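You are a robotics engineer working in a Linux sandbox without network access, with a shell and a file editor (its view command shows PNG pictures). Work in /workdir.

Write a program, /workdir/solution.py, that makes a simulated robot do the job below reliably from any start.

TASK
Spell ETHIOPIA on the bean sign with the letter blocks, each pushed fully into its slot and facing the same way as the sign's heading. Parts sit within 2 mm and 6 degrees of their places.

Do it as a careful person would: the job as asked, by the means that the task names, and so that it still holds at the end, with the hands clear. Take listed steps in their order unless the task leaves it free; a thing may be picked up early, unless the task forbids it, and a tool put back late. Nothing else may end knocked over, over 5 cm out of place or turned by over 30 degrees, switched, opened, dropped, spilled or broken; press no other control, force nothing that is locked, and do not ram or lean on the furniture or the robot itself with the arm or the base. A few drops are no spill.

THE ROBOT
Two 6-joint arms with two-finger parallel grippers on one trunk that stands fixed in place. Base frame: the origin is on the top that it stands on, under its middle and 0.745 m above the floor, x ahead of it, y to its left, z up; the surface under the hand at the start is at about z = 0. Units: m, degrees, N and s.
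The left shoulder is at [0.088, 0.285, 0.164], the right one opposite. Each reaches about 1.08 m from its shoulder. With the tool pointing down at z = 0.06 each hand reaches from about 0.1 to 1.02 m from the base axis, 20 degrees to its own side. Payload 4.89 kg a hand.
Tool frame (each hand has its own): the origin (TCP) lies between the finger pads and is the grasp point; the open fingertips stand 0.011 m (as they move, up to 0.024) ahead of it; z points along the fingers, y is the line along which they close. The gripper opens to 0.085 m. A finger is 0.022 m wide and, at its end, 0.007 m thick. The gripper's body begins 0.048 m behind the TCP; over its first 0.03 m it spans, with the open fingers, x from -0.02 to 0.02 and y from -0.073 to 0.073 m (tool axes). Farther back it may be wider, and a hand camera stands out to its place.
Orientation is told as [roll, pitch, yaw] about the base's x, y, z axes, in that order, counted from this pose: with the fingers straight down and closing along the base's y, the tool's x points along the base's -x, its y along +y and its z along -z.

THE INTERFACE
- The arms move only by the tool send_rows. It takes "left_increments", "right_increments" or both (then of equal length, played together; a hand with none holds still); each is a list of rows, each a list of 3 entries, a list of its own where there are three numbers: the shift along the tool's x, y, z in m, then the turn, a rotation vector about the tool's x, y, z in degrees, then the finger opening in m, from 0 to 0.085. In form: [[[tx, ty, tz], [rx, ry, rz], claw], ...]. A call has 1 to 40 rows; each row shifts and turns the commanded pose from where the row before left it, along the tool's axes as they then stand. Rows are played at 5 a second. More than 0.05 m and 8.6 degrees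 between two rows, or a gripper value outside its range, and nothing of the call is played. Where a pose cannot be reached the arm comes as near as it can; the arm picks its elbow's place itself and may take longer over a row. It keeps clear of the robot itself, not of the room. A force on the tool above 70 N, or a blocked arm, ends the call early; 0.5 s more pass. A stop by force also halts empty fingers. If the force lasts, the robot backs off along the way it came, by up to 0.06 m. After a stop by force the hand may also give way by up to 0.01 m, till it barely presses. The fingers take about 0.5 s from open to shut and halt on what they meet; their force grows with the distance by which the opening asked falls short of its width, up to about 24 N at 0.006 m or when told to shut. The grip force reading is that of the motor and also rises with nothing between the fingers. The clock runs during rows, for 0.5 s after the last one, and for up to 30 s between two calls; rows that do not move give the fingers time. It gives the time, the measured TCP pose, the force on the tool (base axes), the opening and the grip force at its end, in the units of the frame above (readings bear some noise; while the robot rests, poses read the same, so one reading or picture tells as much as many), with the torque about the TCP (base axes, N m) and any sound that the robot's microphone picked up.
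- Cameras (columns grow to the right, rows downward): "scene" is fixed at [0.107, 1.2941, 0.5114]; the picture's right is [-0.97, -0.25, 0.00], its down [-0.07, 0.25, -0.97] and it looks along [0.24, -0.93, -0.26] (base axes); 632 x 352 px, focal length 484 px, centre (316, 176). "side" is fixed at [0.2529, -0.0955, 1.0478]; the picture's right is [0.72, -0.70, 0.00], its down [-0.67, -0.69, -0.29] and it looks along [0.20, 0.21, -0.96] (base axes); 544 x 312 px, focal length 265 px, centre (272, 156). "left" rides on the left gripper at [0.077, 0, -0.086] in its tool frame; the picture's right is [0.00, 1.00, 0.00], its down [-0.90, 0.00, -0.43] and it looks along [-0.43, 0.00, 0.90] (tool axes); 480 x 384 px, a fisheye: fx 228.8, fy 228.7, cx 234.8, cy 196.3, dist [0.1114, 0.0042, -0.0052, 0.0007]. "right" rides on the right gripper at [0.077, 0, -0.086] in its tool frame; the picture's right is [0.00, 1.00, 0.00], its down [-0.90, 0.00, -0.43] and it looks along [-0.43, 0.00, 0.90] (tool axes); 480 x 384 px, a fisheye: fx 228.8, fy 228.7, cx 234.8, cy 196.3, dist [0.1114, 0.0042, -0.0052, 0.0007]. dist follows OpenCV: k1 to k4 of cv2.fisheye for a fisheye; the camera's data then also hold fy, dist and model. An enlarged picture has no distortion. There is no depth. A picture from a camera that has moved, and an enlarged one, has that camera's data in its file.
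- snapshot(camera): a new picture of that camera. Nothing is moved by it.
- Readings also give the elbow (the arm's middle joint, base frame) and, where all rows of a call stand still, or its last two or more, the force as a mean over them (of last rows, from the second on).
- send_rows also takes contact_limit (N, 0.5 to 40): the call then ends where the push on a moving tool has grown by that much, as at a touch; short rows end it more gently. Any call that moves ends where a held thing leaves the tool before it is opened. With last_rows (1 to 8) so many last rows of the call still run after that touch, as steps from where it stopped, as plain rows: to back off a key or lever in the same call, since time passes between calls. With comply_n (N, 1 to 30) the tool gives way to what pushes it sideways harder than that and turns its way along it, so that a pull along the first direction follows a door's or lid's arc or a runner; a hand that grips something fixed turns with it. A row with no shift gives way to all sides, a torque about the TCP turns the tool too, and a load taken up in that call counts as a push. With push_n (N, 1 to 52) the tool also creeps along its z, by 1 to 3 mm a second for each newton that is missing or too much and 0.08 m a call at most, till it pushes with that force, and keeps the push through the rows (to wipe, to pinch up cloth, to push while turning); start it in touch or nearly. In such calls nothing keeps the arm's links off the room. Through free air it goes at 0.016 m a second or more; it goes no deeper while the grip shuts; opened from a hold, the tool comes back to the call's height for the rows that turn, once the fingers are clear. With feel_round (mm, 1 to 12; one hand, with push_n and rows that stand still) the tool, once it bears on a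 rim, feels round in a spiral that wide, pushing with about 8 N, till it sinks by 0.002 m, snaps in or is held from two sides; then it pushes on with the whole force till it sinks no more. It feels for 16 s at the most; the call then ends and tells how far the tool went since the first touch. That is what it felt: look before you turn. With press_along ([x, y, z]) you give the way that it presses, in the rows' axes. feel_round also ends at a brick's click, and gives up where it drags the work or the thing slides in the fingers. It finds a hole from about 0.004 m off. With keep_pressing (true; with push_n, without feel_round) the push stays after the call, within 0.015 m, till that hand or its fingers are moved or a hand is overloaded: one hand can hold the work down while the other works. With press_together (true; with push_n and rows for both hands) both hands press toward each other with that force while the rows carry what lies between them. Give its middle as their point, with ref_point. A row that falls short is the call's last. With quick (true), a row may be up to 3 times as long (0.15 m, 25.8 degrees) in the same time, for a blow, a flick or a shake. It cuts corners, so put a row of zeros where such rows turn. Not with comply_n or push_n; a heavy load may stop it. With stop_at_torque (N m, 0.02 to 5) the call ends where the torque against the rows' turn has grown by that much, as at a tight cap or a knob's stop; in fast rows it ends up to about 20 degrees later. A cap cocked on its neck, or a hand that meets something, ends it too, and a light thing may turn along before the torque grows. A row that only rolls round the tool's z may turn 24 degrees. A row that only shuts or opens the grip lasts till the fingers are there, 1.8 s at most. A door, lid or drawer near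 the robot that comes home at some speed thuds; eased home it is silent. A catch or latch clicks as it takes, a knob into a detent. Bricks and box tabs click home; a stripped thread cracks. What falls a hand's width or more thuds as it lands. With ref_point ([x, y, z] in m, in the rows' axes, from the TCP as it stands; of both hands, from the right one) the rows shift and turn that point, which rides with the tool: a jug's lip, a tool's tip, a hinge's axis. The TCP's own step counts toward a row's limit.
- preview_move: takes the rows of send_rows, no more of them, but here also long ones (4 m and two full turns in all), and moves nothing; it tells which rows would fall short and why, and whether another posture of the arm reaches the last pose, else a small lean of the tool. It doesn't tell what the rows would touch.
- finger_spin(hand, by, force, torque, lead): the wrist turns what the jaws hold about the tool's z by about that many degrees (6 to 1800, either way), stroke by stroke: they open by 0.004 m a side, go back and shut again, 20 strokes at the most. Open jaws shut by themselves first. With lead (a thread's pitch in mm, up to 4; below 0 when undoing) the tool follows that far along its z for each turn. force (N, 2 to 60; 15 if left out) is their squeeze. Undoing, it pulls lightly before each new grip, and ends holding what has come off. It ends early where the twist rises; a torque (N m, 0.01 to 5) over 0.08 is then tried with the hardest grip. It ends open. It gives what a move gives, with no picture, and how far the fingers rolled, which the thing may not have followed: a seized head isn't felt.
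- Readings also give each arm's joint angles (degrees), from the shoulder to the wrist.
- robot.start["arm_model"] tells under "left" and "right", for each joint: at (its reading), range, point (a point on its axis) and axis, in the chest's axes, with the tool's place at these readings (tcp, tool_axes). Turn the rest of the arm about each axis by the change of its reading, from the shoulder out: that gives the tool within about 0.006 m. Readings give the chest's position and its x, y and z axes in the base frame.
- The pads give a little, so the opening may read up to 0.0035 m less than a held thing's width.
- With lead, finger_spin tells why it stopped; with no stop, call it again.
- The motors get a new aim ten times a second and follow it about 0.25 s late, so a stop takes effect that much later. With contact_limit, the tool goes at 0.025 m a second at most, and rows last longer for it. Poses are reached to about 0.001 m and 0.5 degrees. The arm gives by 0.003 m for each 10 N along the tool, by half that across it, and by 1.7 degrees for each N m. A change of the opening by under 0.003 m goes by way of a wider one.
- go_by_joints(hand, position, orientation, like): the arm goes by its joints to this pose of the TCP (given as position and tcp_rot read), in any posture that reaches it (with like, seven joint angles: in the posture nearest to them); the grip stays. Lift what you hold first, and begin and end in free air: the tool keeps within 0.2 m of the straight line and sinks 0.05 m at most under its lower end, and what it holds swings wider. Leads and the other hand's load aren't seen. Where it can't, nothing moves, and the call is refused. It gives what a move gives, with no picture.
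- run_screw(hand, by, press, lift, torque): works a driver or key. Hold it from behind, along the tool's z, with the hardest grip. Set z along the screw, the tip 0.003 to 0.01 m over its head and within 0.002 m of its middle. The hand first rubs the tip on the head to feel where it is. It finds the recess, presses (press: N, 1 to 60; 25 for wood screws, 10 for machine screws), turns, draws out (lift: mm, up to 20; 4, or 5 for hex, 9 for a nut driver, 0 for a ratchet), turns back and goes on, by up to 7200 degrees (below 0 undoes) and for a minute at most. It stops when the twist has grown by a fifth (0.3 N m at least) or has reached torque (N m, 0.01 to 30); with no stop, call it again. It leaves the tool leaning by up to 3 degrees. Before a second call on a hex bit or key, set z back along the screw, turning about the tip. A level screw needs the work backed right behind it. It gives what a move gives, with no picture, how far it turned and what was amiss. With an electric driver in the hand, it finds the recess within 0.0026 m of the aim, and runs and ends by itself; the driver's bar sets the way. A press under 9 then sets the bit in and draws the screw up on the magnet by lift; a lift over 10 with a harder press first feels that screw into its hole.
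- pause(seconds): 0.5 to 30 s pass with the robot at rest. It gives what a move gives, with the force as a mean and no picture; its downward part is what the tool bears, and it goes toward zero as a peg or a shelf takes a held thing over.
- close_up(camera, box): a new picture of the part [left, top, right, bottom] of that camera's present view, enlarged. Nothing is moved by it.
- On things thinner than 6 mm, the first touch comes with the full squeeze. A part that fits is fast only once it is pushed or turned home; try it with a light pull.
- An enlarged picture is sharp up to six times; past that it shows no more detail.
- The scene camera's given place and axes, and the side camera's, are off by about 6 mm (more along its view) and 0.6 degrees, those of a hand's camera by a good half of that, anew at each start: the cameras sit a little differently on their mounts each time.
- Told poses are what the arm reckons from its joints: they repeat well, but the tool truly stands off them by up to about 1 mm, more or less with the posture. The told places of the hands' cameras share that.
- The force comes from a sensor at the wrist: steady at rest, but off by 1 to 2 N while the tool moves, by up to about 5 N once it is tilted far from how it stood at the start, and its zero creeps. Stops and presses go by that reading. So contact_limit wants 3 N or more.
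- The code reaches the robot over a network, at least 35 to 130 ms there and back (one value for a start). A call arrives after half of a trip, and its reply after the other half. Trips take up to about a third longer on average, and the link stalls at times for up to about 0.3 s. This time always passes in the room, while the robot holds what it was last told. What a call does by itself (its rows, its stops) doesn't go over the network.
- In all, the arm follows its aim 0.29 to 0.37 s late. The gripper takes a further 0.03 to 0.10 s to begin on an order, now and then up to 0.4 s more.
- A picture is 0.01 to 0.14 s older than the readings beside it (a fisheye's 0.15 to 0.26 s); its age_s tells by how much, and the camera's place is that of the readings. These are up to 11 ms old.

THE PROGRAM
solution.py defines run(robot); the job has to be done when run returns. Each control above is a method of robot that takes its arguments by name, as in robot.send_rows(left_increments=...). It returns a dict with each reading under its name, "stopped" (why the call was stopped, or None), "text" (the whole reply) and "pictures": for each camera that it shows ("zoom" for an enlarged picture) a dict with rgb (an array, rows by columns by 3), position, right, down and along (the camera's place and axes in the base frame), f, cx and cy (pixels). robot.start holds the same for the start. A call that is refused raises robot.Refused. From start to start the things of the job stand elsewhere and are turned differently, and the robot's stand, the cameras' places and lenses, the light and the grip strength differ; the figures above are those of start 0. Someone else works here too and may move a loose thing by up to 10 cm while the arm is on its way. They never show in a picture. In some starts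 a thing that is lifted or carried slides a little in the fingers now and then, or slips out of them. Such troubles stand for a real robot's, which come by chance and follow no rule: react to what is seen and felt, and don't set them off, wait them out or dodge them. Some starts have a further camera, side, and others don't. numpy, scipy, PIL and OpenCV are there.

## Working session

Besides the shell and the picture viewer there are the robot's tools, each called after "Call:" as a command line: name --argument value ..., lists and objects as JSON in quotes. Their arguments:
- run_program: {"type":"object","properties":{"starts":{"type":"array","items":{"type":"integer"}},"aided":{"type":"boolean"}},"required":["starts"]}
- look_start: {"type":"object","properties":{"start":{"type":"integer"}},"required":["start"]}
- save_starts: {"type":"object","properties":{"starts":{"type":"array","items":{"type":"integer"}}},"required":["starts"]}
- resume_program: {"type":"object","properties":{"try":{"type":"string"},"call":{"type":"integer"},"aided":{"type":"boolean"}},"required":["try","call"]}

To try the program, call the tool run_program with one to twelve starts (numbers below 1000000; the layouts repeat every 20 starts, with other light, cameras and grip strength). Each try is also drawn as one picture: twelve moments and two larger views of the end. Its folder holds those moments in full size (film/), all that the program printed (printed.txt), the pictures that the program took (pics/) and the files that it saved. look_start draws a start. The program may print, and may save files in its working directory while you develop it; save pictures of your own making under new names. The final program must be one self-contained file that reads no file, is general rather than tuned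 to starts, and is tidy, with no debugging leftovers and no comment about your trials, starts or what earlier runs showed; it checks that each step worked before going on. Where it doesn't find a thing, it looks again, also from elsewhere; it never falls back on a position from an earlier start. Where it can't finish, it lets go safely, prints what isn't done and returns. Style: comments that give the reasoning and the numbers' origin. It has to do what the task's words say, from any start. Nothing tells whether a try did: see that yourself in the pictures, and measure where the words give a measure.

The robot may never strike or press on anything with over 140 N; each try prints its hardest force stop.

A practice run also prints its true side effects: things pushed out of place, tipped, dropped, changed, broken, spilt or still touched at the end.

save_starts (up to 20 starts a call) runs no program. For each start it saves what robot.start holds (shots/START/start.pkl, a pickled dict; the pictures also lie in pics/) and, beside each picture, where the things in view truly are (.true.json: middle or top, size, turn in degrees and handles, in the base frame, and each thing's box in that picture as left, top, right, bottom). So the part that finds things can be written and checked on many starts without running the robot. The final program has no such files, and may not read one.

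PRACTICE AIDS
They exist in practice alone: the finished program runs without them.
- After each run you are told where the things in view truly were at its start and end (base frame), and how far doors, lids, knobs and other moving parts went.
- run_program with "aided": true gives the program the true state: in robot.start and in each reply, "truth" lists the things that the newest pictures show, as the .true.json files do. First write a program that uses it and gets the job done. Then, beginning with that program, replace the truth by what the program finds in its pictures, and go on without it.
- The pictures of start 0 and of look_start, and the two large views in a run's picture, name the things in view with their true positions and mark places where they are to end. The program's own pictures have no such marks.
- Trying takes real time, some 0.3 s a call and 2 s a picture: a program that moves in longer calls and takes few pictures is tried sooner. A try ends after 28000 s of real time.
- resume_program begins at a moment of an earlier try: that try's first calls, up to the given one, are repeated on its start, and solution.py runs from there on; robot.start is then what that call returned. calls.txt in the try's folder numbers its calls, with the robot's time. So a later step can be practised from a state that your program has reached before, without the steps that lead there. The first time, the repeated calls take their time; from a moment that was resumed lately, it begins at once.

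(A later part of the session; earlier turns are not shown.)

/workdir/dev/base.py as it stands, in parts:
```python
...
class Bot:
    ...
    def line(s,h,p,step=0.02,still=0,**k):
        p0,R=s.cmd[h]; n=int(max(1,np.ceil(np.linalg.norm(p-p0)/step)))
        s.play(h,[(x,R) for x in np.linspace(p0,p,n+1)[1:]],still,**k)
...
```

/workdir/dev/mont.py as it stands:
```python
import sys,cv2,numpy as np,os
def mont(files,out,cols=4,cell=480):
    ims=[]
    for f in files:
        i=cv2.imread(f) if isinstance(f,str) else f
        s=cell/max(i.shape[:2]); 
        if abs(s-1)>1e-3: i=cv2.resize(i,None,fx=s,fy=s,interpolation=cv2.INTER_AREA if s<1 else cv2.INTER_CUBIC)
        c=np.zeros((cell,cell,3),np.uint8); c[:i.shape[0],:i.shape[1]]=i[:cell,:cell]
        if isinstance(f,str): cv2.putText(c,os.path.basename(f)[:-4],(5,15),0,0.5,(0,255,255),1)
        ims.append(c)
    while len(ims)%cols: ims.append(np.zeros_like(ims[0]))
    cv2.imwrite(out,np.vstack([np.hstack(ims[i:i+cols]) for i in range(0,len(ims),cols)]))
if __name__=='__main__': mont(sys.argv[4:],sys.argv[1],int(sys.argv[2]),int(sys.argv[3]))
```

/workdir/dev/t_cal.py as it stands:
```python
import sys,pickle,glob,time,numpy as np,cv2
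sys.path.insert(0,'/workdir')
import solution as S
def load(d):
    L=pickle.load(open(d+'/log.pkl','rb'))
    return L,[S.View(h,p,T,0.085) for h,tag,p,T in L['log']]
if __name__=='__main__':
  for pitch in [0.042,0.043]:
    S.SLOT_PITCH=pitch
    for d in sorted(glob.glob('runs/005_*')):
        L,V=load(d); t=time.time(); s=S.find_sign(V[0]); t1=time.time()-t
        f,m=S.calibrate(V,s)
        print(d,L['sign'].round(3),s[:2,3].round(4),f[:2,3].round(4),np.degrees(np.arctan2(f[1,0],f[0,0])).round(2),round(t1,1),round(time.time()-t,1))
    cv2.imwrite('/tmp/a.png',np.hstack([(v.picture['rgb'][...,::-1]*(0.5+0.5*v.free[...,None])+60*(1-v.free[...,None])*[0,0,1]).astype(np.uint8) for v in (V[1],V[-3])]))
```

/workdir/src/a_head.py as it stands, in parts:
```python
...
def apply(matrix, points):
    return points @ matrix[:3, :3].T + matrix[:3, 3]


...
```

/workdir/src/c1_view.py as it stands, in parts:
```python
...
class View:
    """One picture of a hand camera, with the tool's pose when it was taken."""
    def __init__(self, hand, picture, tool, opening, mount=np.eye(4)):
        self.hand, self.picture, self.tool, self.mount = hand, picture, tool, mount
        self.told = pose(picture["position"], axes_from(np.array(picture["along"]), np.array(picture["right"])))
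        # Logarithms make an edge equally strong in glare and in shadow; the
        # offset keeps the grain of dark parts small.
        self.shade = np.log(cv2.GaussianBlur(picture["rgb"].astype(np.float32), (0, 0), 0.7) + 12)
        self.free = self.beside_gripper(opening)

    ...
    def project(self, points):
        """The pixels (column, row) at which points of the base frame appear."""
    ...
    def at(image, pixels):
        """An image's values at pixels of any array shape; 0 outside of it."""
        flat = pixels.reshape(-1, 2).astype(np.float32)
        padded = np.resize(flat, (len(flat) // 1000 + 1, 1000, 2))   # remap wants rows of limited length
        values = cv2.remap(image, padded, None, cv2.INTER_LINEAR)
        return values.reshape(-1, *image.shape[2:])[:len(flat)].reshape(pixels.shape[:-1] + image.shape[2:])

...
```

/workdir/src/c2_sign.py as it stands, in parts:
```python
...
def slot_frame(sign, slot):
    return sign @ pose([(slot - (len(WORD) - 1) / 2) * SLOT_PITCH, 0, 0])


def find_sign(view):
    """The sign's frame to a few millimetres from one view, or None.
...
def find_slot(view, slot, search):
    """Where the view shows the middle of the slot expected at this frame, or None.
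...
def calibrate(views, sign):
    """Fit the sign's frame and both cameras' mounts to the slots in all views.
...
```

```bash
cd /workdir; sed -e 's/stopped in row \([0-9]*\)[^"]*got//g' runs/006_start0/printed.txt | cut -c1-220; cd runs/006_start0/pics; python3 /workdir/dev/mont.py /tmp/a.png 4 480 $(ls *.png | grep -v ^000 | grep -v right )
```

```text
shut z 0.076 err [-0.4  0.   0. ] F [-0.5  0.   0.9] T [-0.01, -0.06, 0.0] w 0.016 [([0.359, 0.307, 0.041], 140.0, 0)] None 29.6 []
lifted z 0.18 err [-0.5  0.1  0.5] F [-0.1  0.2 -0.6] T [-0.03, 0.0, -0.02] w 0.016 [([0.359, 0.307, 0.145], 140.0, 0)] None 31.3 []
above 0 0 z 0.124 err [-0.3  0.4 -0.6] F [-0.1  0.3  0. ] T [-0.04, 0.0, 0.01] w 0.016 [([0.275, 0.003, 0.088], 90.0, 0)] None 35.5 []
   down z 0.109 err [0. 0. 0.] F [ 0.4 -0.2  0.4] T [0.05, 0.05, 0.0] w 0.016 [([0.275, 0.004, 0.074], 90.0, 0)]  38.4 [""]
   push z 0.109 err [ 0.1  0.2 -0.4] F [-2.9 -3.4 17.3] T [-0.05, 0.09, 0.01] w 0.016 [([0.275, 0.004, 0.074], 90.0, 0)] None 39.4 []
   pull z 0.1116 err [ 0.1  0.1 -3. ] F [-1.4 -2.3 11.2] T [0.02, 0.07, 0.03] w 0.016 [([0.275, 0.004, 0.074], 90.0, 0)] None 40.8 []
   up z 0.124 err [ 0.1  0.2 -7.5] F [-0.1  0.1 -0.5] T [0.04, 0.0, -0.02] w 0.016 [([0.275, 0.003, 0.082], 90.0, 0)] None 42.0 []
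above 0.001 0 z 0.124 err [-0.3  0.3 -7.5] F [-2.4 -0.4 -0.7] T [0.01, 0.04, -0.02] w 0.016 [([0.276, 0.003, 0.082], 90.0, 0)] None 43.3 []
   down z 0.1088 err [0. 0. 0.] F [-1.7 -0.1  0.6] T [0.05, -0.04, 0.0] w 0.016 [([0.276, 0.003, 0.074], 90.0, 0)]  45.3 [""]
   up z 0.124 err [ 0.5 -1.  -0.4] F [-0.3 -0.2 -1.2] T [0.02, -0.04, -0.03] w 0.016 [([0.276, 0.002, 0.089], 90.0, 0)] None 46.8 []
above -0.001 0 z 0.124 err [ 0.5 -1.4 -0.6] F [ 0.2 -0.2 -0.6] T [0.03, 0.04, -0.02] w 0.016 [([0.275, 0.002, 0.089], 90.0, 0)] None 48.0 []
   down z 0.1088 err [0. 0. 0.] F [0.2 0.4 1.1] T [0.02, 0.02, 0.0] w 0.016 [([0.275, 0.003, 0.074], 90.0, 0)]  51.0 [""]
   up z 0.124 err [-0.6 -1.1 -0.2] F [ 0.   0.2 -1.1] T [-0.04, 0.02, -0.01] w 0.016 [([0.274, 0.002, 0.089], 90.0, 0)] None 52.5 []
above 0.002 0 z 0.124 err [-0.7 -0.2 -0.4] F [-0.1  0.2 -0.7] T [-0.04, 0.0, -0.01] w 0.016 [([0.277, 0.003, 0.089], 90.0, 0)] None 53.8 []
   down z 0.1187 err [0. 0. 0.] F [-0.2  0.   0.4] T [0.01, 0.04, 0.01] w 0.016 [([0.276, 0.003, 0.084], 90.0, 0)]  55.6 [""]
   up z 0.124 err [ 0.2 -0.9 -0.1] F [ 0.   0.1 -0.2] T [-0.01, 0.01, -0.02] w 0.016 [([0.278, 0.002, 0.089], 90.0, 0)] None 56.6 []
above -0.002 0 z 0.124 err [ 1.2 -0.6  0.6] F [ 0.  -0.1 -0.2] T [0.03, 0.01, -0.01] w 0.016 [([0.274, 0.002, 0.09], 90.0, 0)] None 57.9 []
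   down z 0.1086 err [0. 0. 0.] F [0.9 1.2 1. ] T [0.04, -0.05, 0.02] w 0.016 [([0.275, 0.003, 0.074], 90.0, 0)]  60.8 [""]
   up z 0.124 err [-0.8 -1.   0.1] F [ 0.6  0.3 -0.8] T [-0.04, 0.09, -0.01] w 0.016 [([0.272, 0.002, 0.089], 90.0, 0)] None 62.3 []
above 0 0.002 z 0.124 err [-0.2 -0.1  0. ] F [-0.5 -0.2  0.1] T [0.02, -0.07, 0.01] w 0.016 [([0.275, 0.005, 0.089], 90.0, 0)] None 63.6 []
   down z 0.1187 err [0. 0. 0.] F [ 0.2 -0.8 -0.1] T [-0.05, -0.02, 0.01] w 0.016 [([0.275, 0.004, 0.084], 90.0, 0)]  65.5 [""]
   up z 0.124 err [-0.4  0.8  0.4] F [ 0.1  0.  -0.6] T [-0.01, 0.02, -0.02] w 0.016 [([0.275, 0.006, 0.09], 90.0, 0)] None 66.5 []
above 0 -0.002 z 0.124 err [-0.4  0.5  0.4] F [-0.1  0.3 -0.4] T [-0.04, 0.01, -0.01] w 0.016 [([0.275, 0.002, 0.09], 90.0, 0)] None 67.8 []
   down z 0.1087 err [0. 0. 0.] F [-0.3  3.   1.4] T [0.13, 0.04, -0.01] w 0.016 [([0.275, 0.003, 0.074], 90.0, 0)]  70.8 [""]
   up z 0.124 err [-0.2 -1.  -0.7] F [ 0.   0.2 -0.8] T [-0.03, 0.0, -0.03] w 0.016 [([0.275, 0.001, 0.089], 90.0, 1)] None 72.3 []
```

View /tmp/a.png

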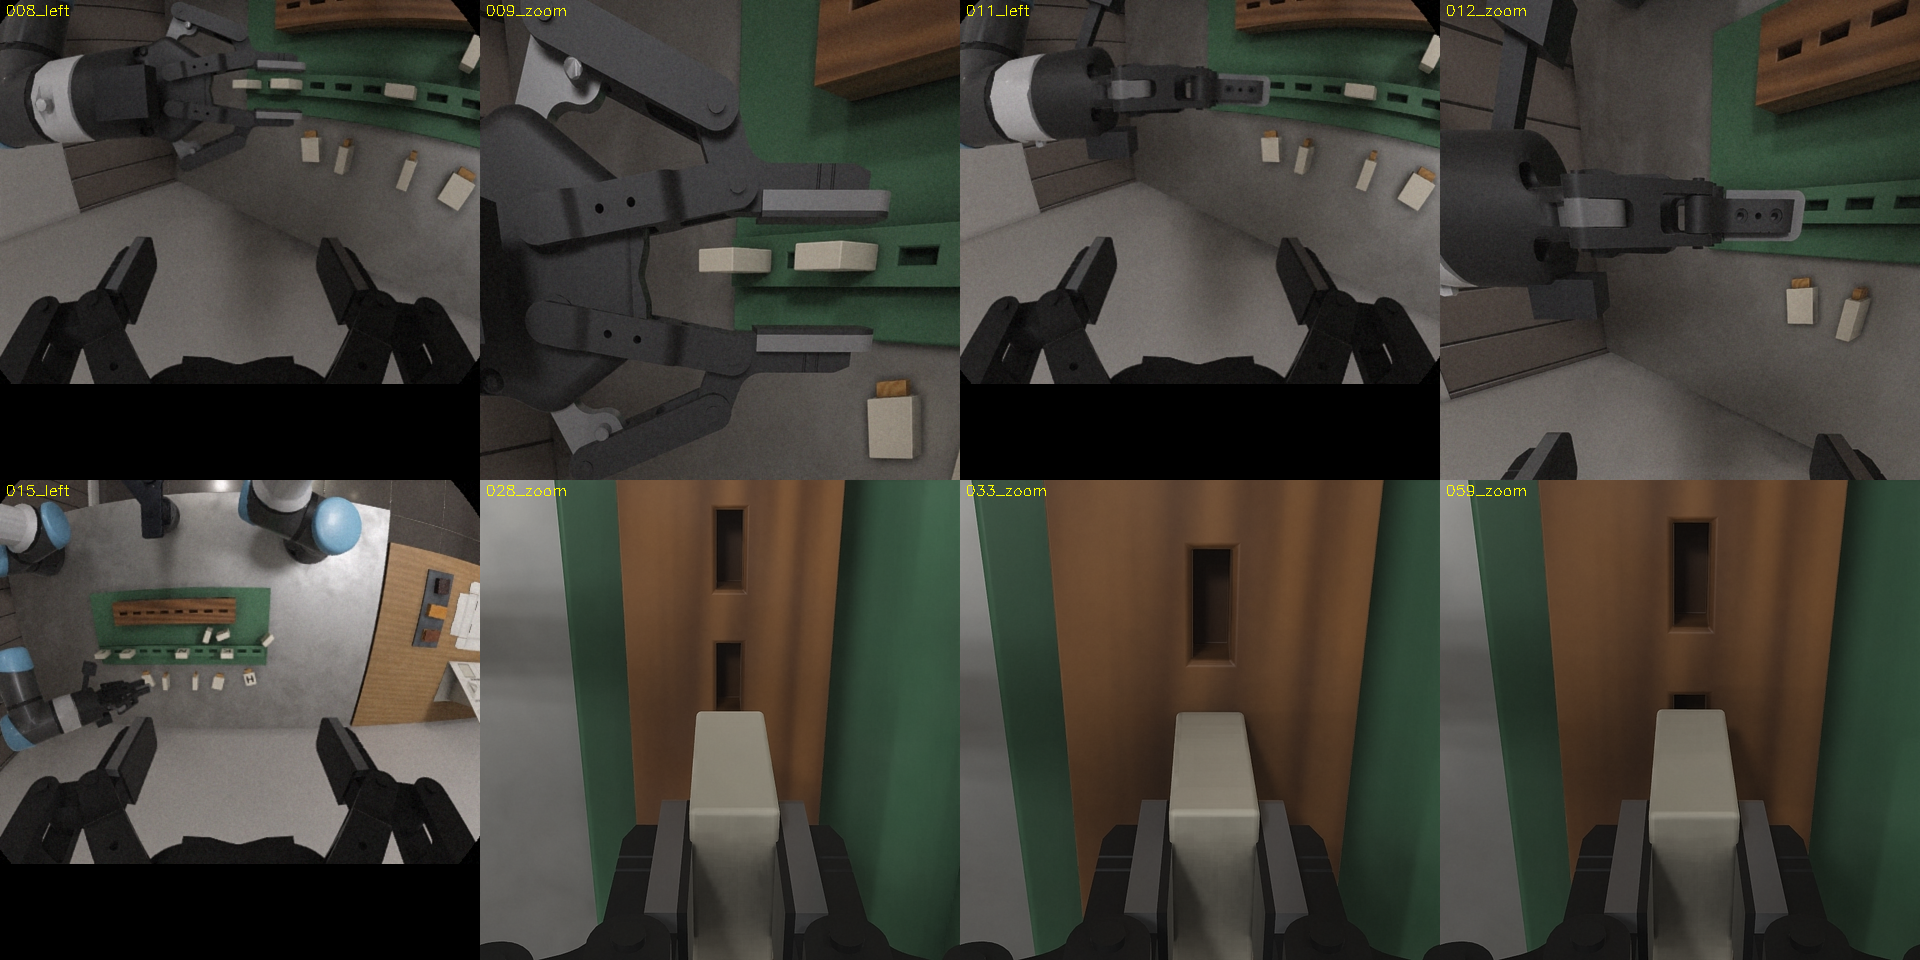

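```bash
cd /workdir; cat > /tmp/t.py <<'E'
import sys; sys.path.insert(0,'/workdir/dev')
from t_cal import *
L,V=load('runs/005_start0'); f,m=S.calibrate(V,S.find_sign(V[0]))
log=pickle.load(open('runs/006_start0/log.pkl','rb'))
out=[]
for i,ax,off in [(1,1,-0.011),(2,0,0.02)]:
    h,p,T,op=log[i]; v=S.View(h,p,T[h],0.085,m[h]); T=T['right']
    zs=np.arange(-0.16,0.04,0.00025); ys=np.arange(-0.08,0.13 if ax==0 else 0.08,0.00025)
    P=np.zeros((len(ys),len(zs),3)); P[...,2]=zs; P[...,ax]=ys[:,None]
    side=np.sign((np.linalg.inv(T)@np.r_[v.eye,1])[1-ax]); P[...,1-ax]=abs(off)*side
    im=v.at(p['rgb'],v.project(S.apply(T,P)))[...,::-1].astype(float); im=(255*(im/255)**0.6).astype(np.uint8).copy()
    for z in np.arange(-0.16,0.04,0.02): u=int((z+0.16)/0.00025); cv2.line(im,(u,0),(u,im.shape[0]),(0,255,255),1); cv2.putText(im,f'{z*1000:.0f}',(u+2,12),0,0.45,(0,255,255))
    for y in np.arange(-0.08,0.13,0.02): u=int((y+0.08)/0.00025); cv2.line(im,(0,u),(im.shape[1],u),(0,255,255),1); cv2.putText(im,f'{y*1000:.0f}',(2,u-2),0,0.45,(0,255,255))
    out.append(np.pad(im,((0,840-im.shape[0]),(0,0),(0,0))))
cv2.imwrite('/tmp/a.png',np.hstack(out))
for h,p,T,op in log[5:9]:
    v=S.View(h,p,T[h],0.036,m[h]); r=[(S.find_slot(v,S.slot_frame(f,k),0.004),S.slot_frame(f,k)[:3,3]) for k in range(8)]
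    r=np.array([(a-b)[:2]*1000 for a,b in r if a is not None]); print(p['position'],p['along'],r.mean(0).round(2),p['age_s'])
E
python3 /tmp/t.py
```

```text
calib n 57 40 rms px 0.598 [-2.7  1.6 -5.   3.3 -1.4 -1.3 -2.7 -0.3  4.7  4.3  6.2  6. ]Traceback (most recent call last):
  File "/tmp/t.py", line 14, in <module>
    out.append(np.pad(im,((0,840-im.shape[0]),(0,0),(0,0))))
               ~~~~~~^^^^^^^^^^^^^^^^^^^^^^^^^^^^^^^^^^^^^^
    pad_width = _as_pairs(pad_width, array.ndim, as_index=True)
    raise ValueError("index can't contain negative values")
ValueError: index can't contain negative values
```

View /tmp/a.png

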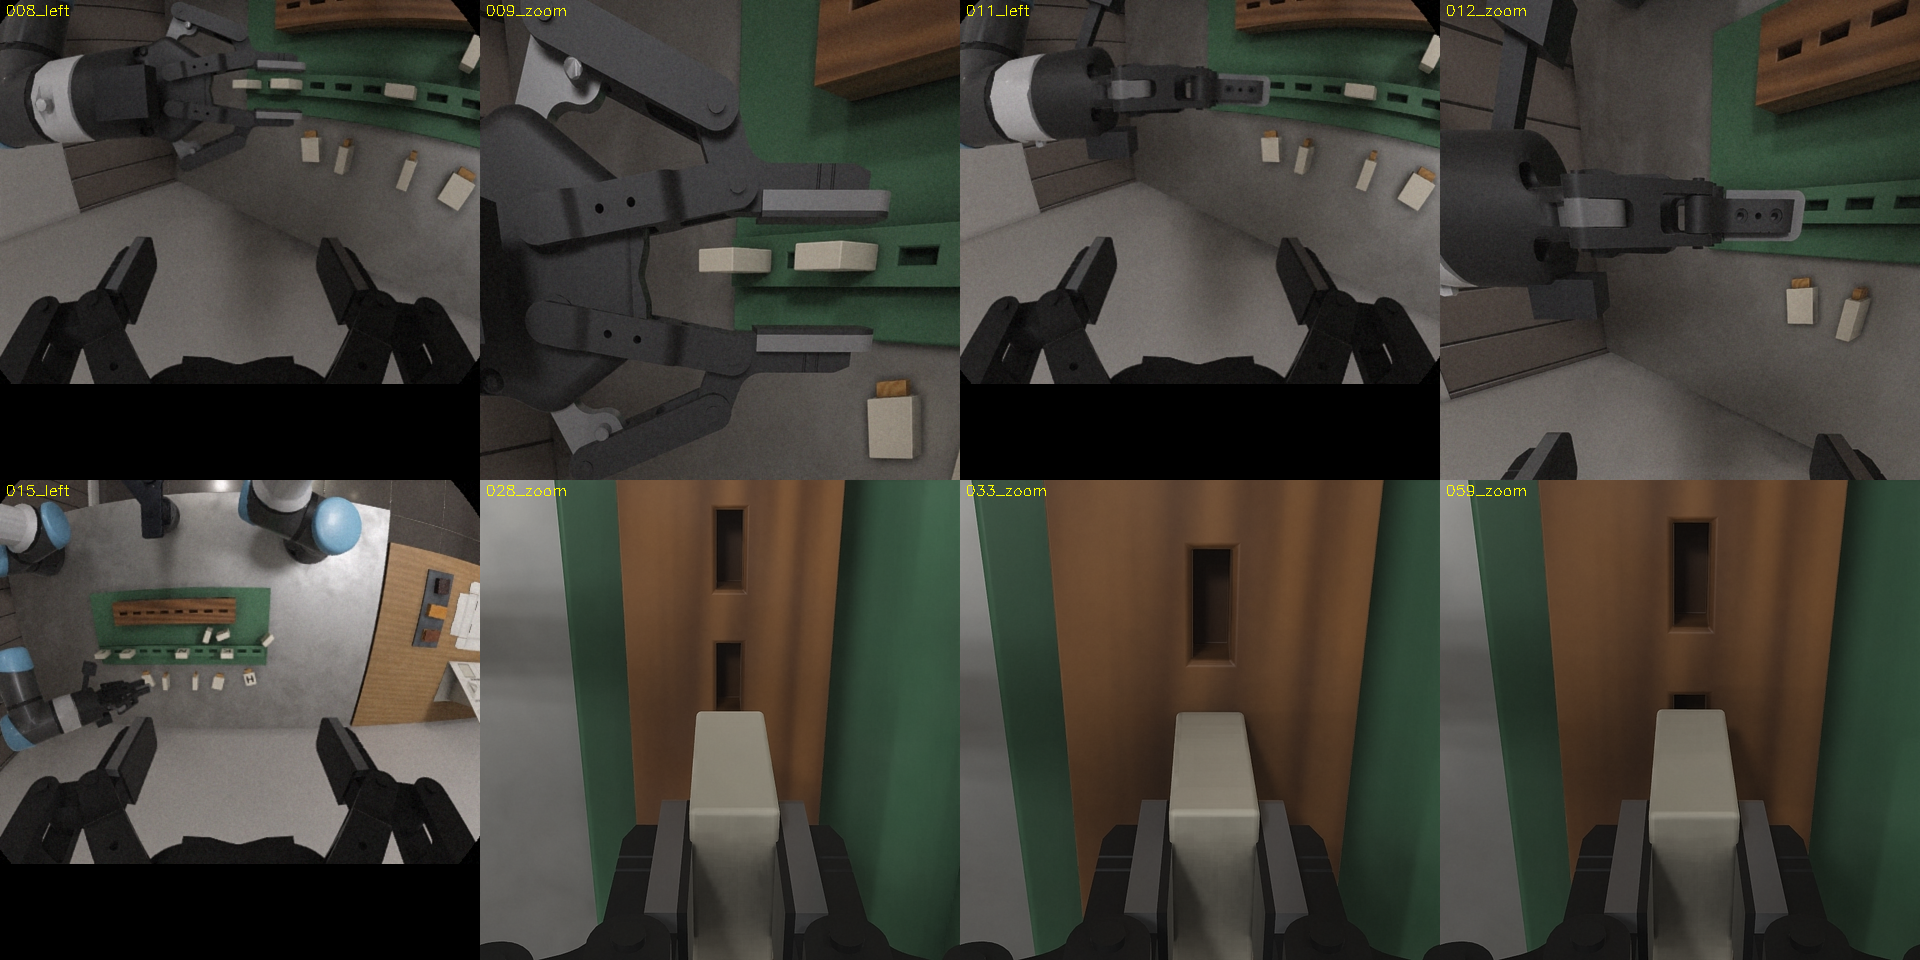

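```bash
cd /workdir; sed -i 's/840-im/842-im/' /tmp/t.py; python3 /tmp/t.py
```

```text
calib n 57 40 rms px 0.598 [-2.7  1.6 -5.   3.3 -1.4 -1.3 -2.7 -0.3  4.7  4.3  6.2  6. ]
[0.2752 0.1771 0.2859] [ 7.000e-04 -4.291e-01 -9.033e-01] [-1.26  0.53] 0.167
[0.2752 0.1771 0.2859] [ 7.000e-04 -4.288e-01 -9.034e-01] [-1.18  0.64] 0.18
[0.2752 0.177  0.2859] [ 7.000e-04 -4.286e-01 -9.035e-01] [-1.05  0.47] 0.174
[0.2752 0.177  0.286 ] [ 6.000e-04 -4.285e-01 -9.036e-01] [-1.09  0.31] 0.177
```

View /tmp/a.png

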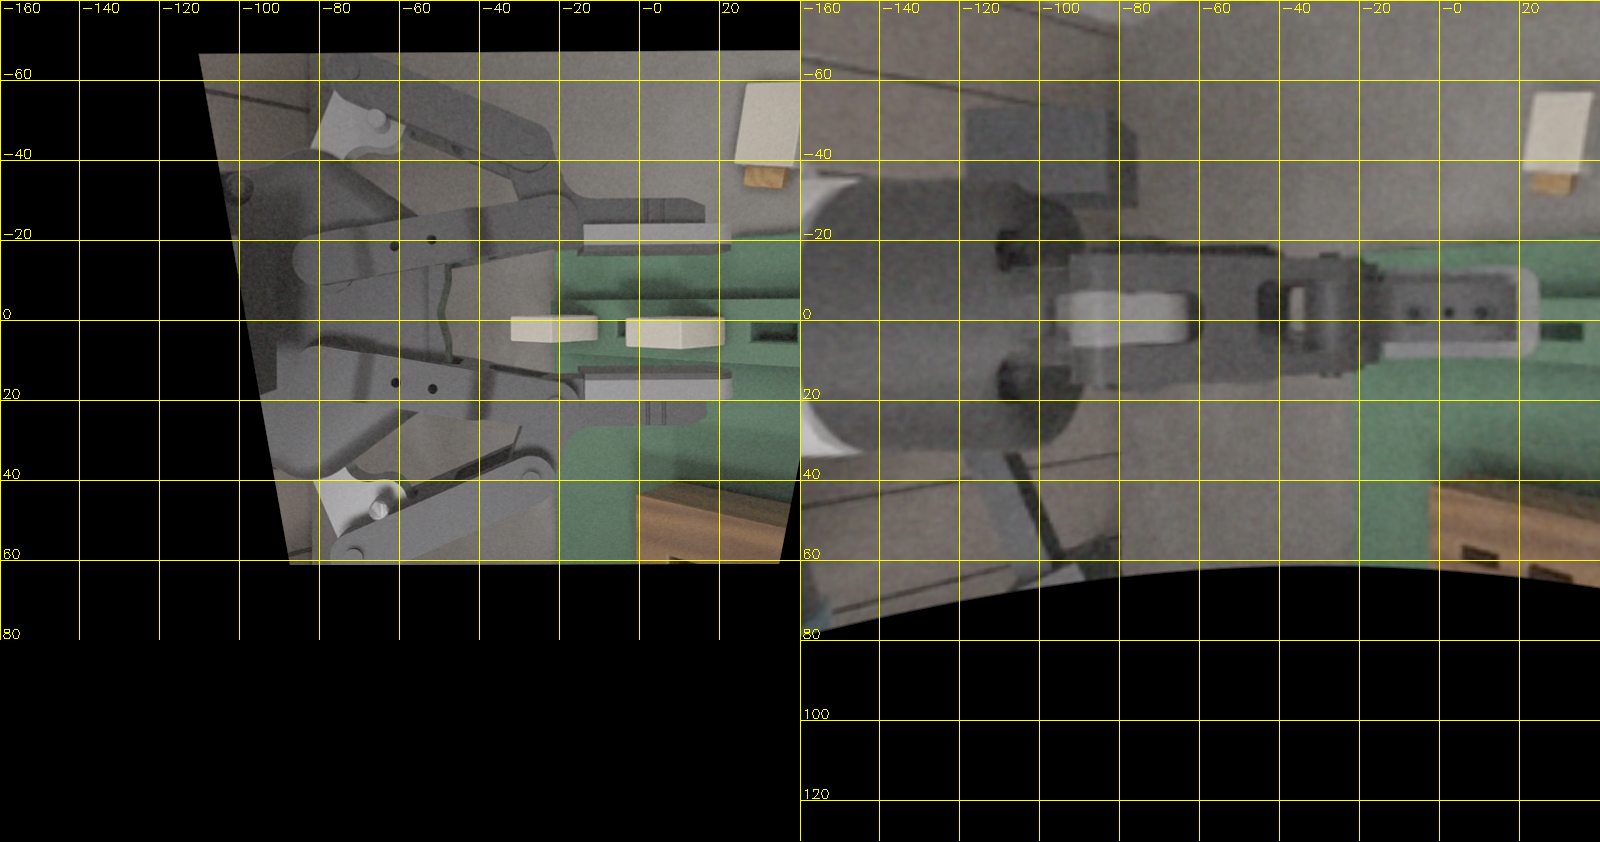

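```bash
cd /workdir; cat > /tmp/t.py <<'E'
import sys; sys.path.insert(0,'/workdir/dev')
from t_cal import *
out=[]
for d,i in [('0',6),('0',12),('15',6),('15',13),('13',9),('17',5),('4',13),('8',14)]:
    L,V=load('runs/005_start'+d); v=V[i]; s=v.shade
    y=cv2.GaussianBlur((s[...,0]+s[...,1])/2-s[...,2],(0,0),1); r=cv2.GaussianBlur(s[...,0]-s[...,1],(0,0),1)
    y0=np.median(y[v.free>0]); r0=np.median(r[v.free>0]); print(d,i,y0.round(2),r0.round(2))
    g=lambda a: cv2.applyColorMap(np.clip(a*255,0,255).astype(np.uint8),cv2.COLORMAP_TURBO)
    out.append(np.hstack([v.picture['rgb'][...,::-1],g((y-y0+0.1)/0.4)])[:290])
cv2.imwrite('/tmp/a.png',np.vstack([np.hstack(out[i:i+2]) for i in range(0,8,2)]))
E
python3 /tmp/t.py
```

```text
0 6 0.04 0.01
0 12 0.07 0.03
15 6 0.18 0.1
15 13 0.11 0.03
13 9 0.17 0.06
17 5 0.1 0.07
4 13 0.09 0.03
8 14 0.08 0.08
```

View /tmp/a.png

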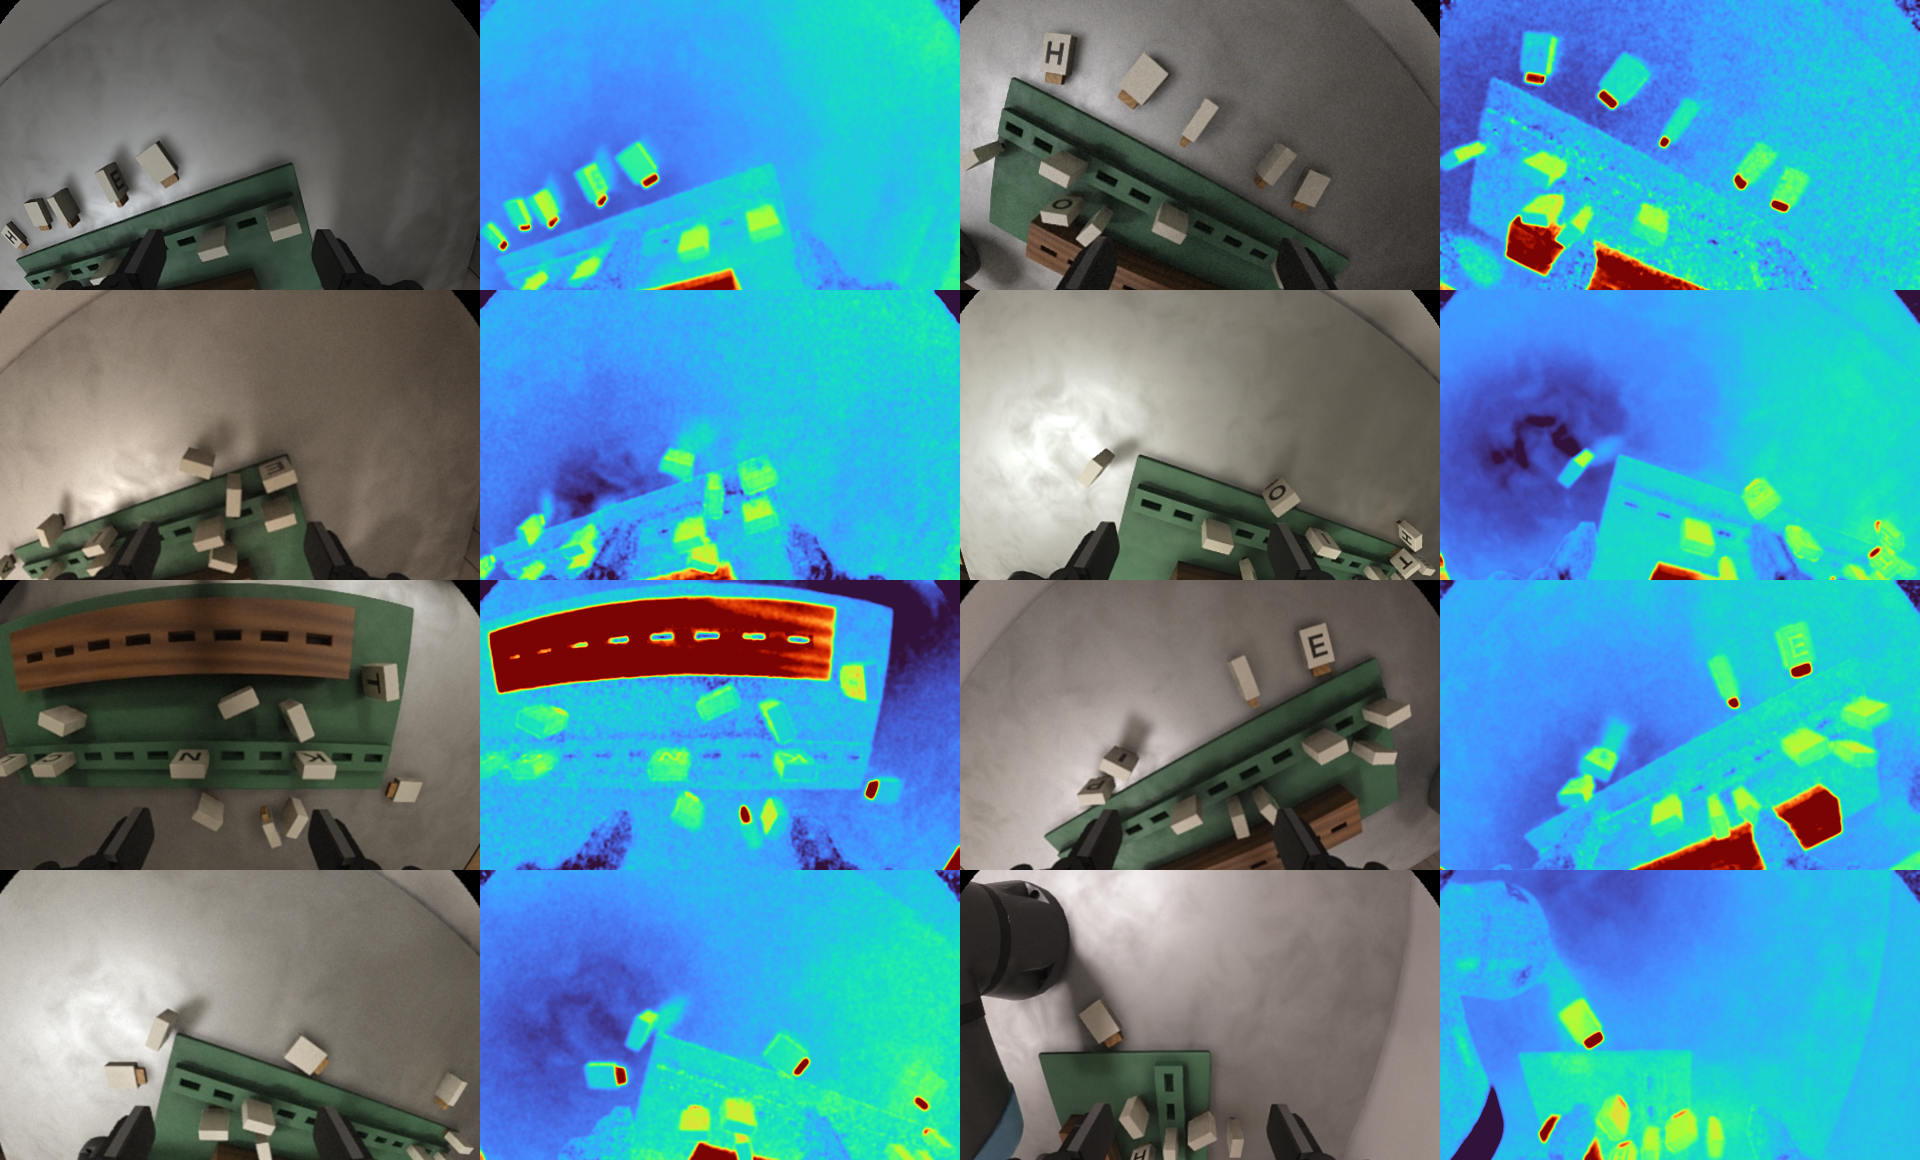

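```bash
cd /workdir && ls -la . src dev runs | head -120 && cat dev/build.sh
```

```text
.:
total 60
drwxr-xr-x  8 agent agent  4096 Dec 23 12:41 .
drwxr-xr-x 22 root  root   4096 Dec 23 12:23 ..
drwxr-xr-x  2 agent agent  4096 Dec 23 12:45 dev
drwxr-xr-x  2 agent agent  4096 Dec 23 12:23 pics
drwxr-xr-x 12 agent agent  4096 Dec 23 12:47 runs
drwxr-xr-x 22 agent agent  4096 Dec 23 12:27 shots
-rw-r--r--  1 agent agent 26178 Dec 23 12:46 solution.py
drwxr-xr-x  2 agent agent  4096 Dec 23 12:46 src
drwxr-xr-x  3 agent agent  4096 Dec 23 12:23 start0

dev:
total 40
drwxr-xr-x 2 agent agent 4096 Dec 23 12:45 .
drwxr-xr-x 8 agent agent 4096 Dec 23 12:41 ..
-rw-r--r-- 1 agent agent 3787 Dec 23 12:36 base.py
-rwxr-xr-x 1 agent agent  127 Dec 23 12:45 build.sh
-rw-r--r-- 1 agent agent  953 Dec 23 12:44 cal0.py
-rw-r--r-- 1 agent agent 1227 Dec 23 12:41 fake.py
-rw-r--r-- 1 agent agent 2520 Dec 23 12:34 kin0.py
-rw-r--r-- 1 agent agent  743 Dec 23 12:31 mont.py
-rw-r--r-- 1 agent agent  761 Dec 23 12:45 t_cal.py
-rw-r--r-- 1 agent agent  642 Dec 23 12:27 tools_dump.py

runs:
total 48
drwxr-xr-x 12 agent agent 4096 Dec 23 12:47 .
drwxr-xr-x  8 agent agent 4096 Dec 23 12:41 ..
drwxr-xr-x  3 agent agent 4096 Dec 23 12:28 002_start4
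drwxr-xr-x  4 agent agent 4096 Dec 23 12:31 003_start0
drwxr-xr-x  4 agent agent 4096 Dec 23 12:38 004_start0
drwxr-xr-x  4 agent agent 4096 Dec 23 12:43 005_start0
drwxr-xr-x  4 agent agent 4096 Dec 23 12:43 005_start13
drwxr-xr-x  4 agent agent 4096 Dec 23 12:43 005_start15
drwxr-xr-x  4 agent agent 4096 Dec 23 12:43 005_start17
drwxr-xr-x  4 agent agent 4096 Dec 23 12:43 005_start4
drwxr-xr-x  4 agent agent 4096 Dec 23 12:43 005_start8
drwxr-xr-x  4 agent agent 4096 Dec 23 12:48 006_start0

src:
total 52
drwxr-xr-x 2 agent agent 4096 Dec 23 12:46 .
drwxr-xr-x 8 agent agent 4096 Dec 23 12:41 ..
-rw-r--r-- 1 agent agent 1664 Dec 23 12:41 a_head.py
-rw-r--r-- 1 agent agent 4800 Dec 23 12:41 b_arms.py
-rw-r--r-- 1 agent agent 5033 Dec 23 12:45 c1_view.py
-rw-r--r-- 1 agent agent 5233 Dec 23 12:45 c2_sign.py
-rw-r--r-- 1 agent agent 6599 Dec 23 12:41 d_rig.py
-rw-r--r-- 1 agent agent 1240 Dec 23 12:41 z_collect.py
-rw-r--r-- 1 agent agent 2849 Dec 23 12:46 z_test.py
#!/bin/bash
# usage: build.sh main-part
cd /workdir; cat src/a_head.py src/b_arms.py src/c*.py src/d_rig.py "$@" > solution.py
```

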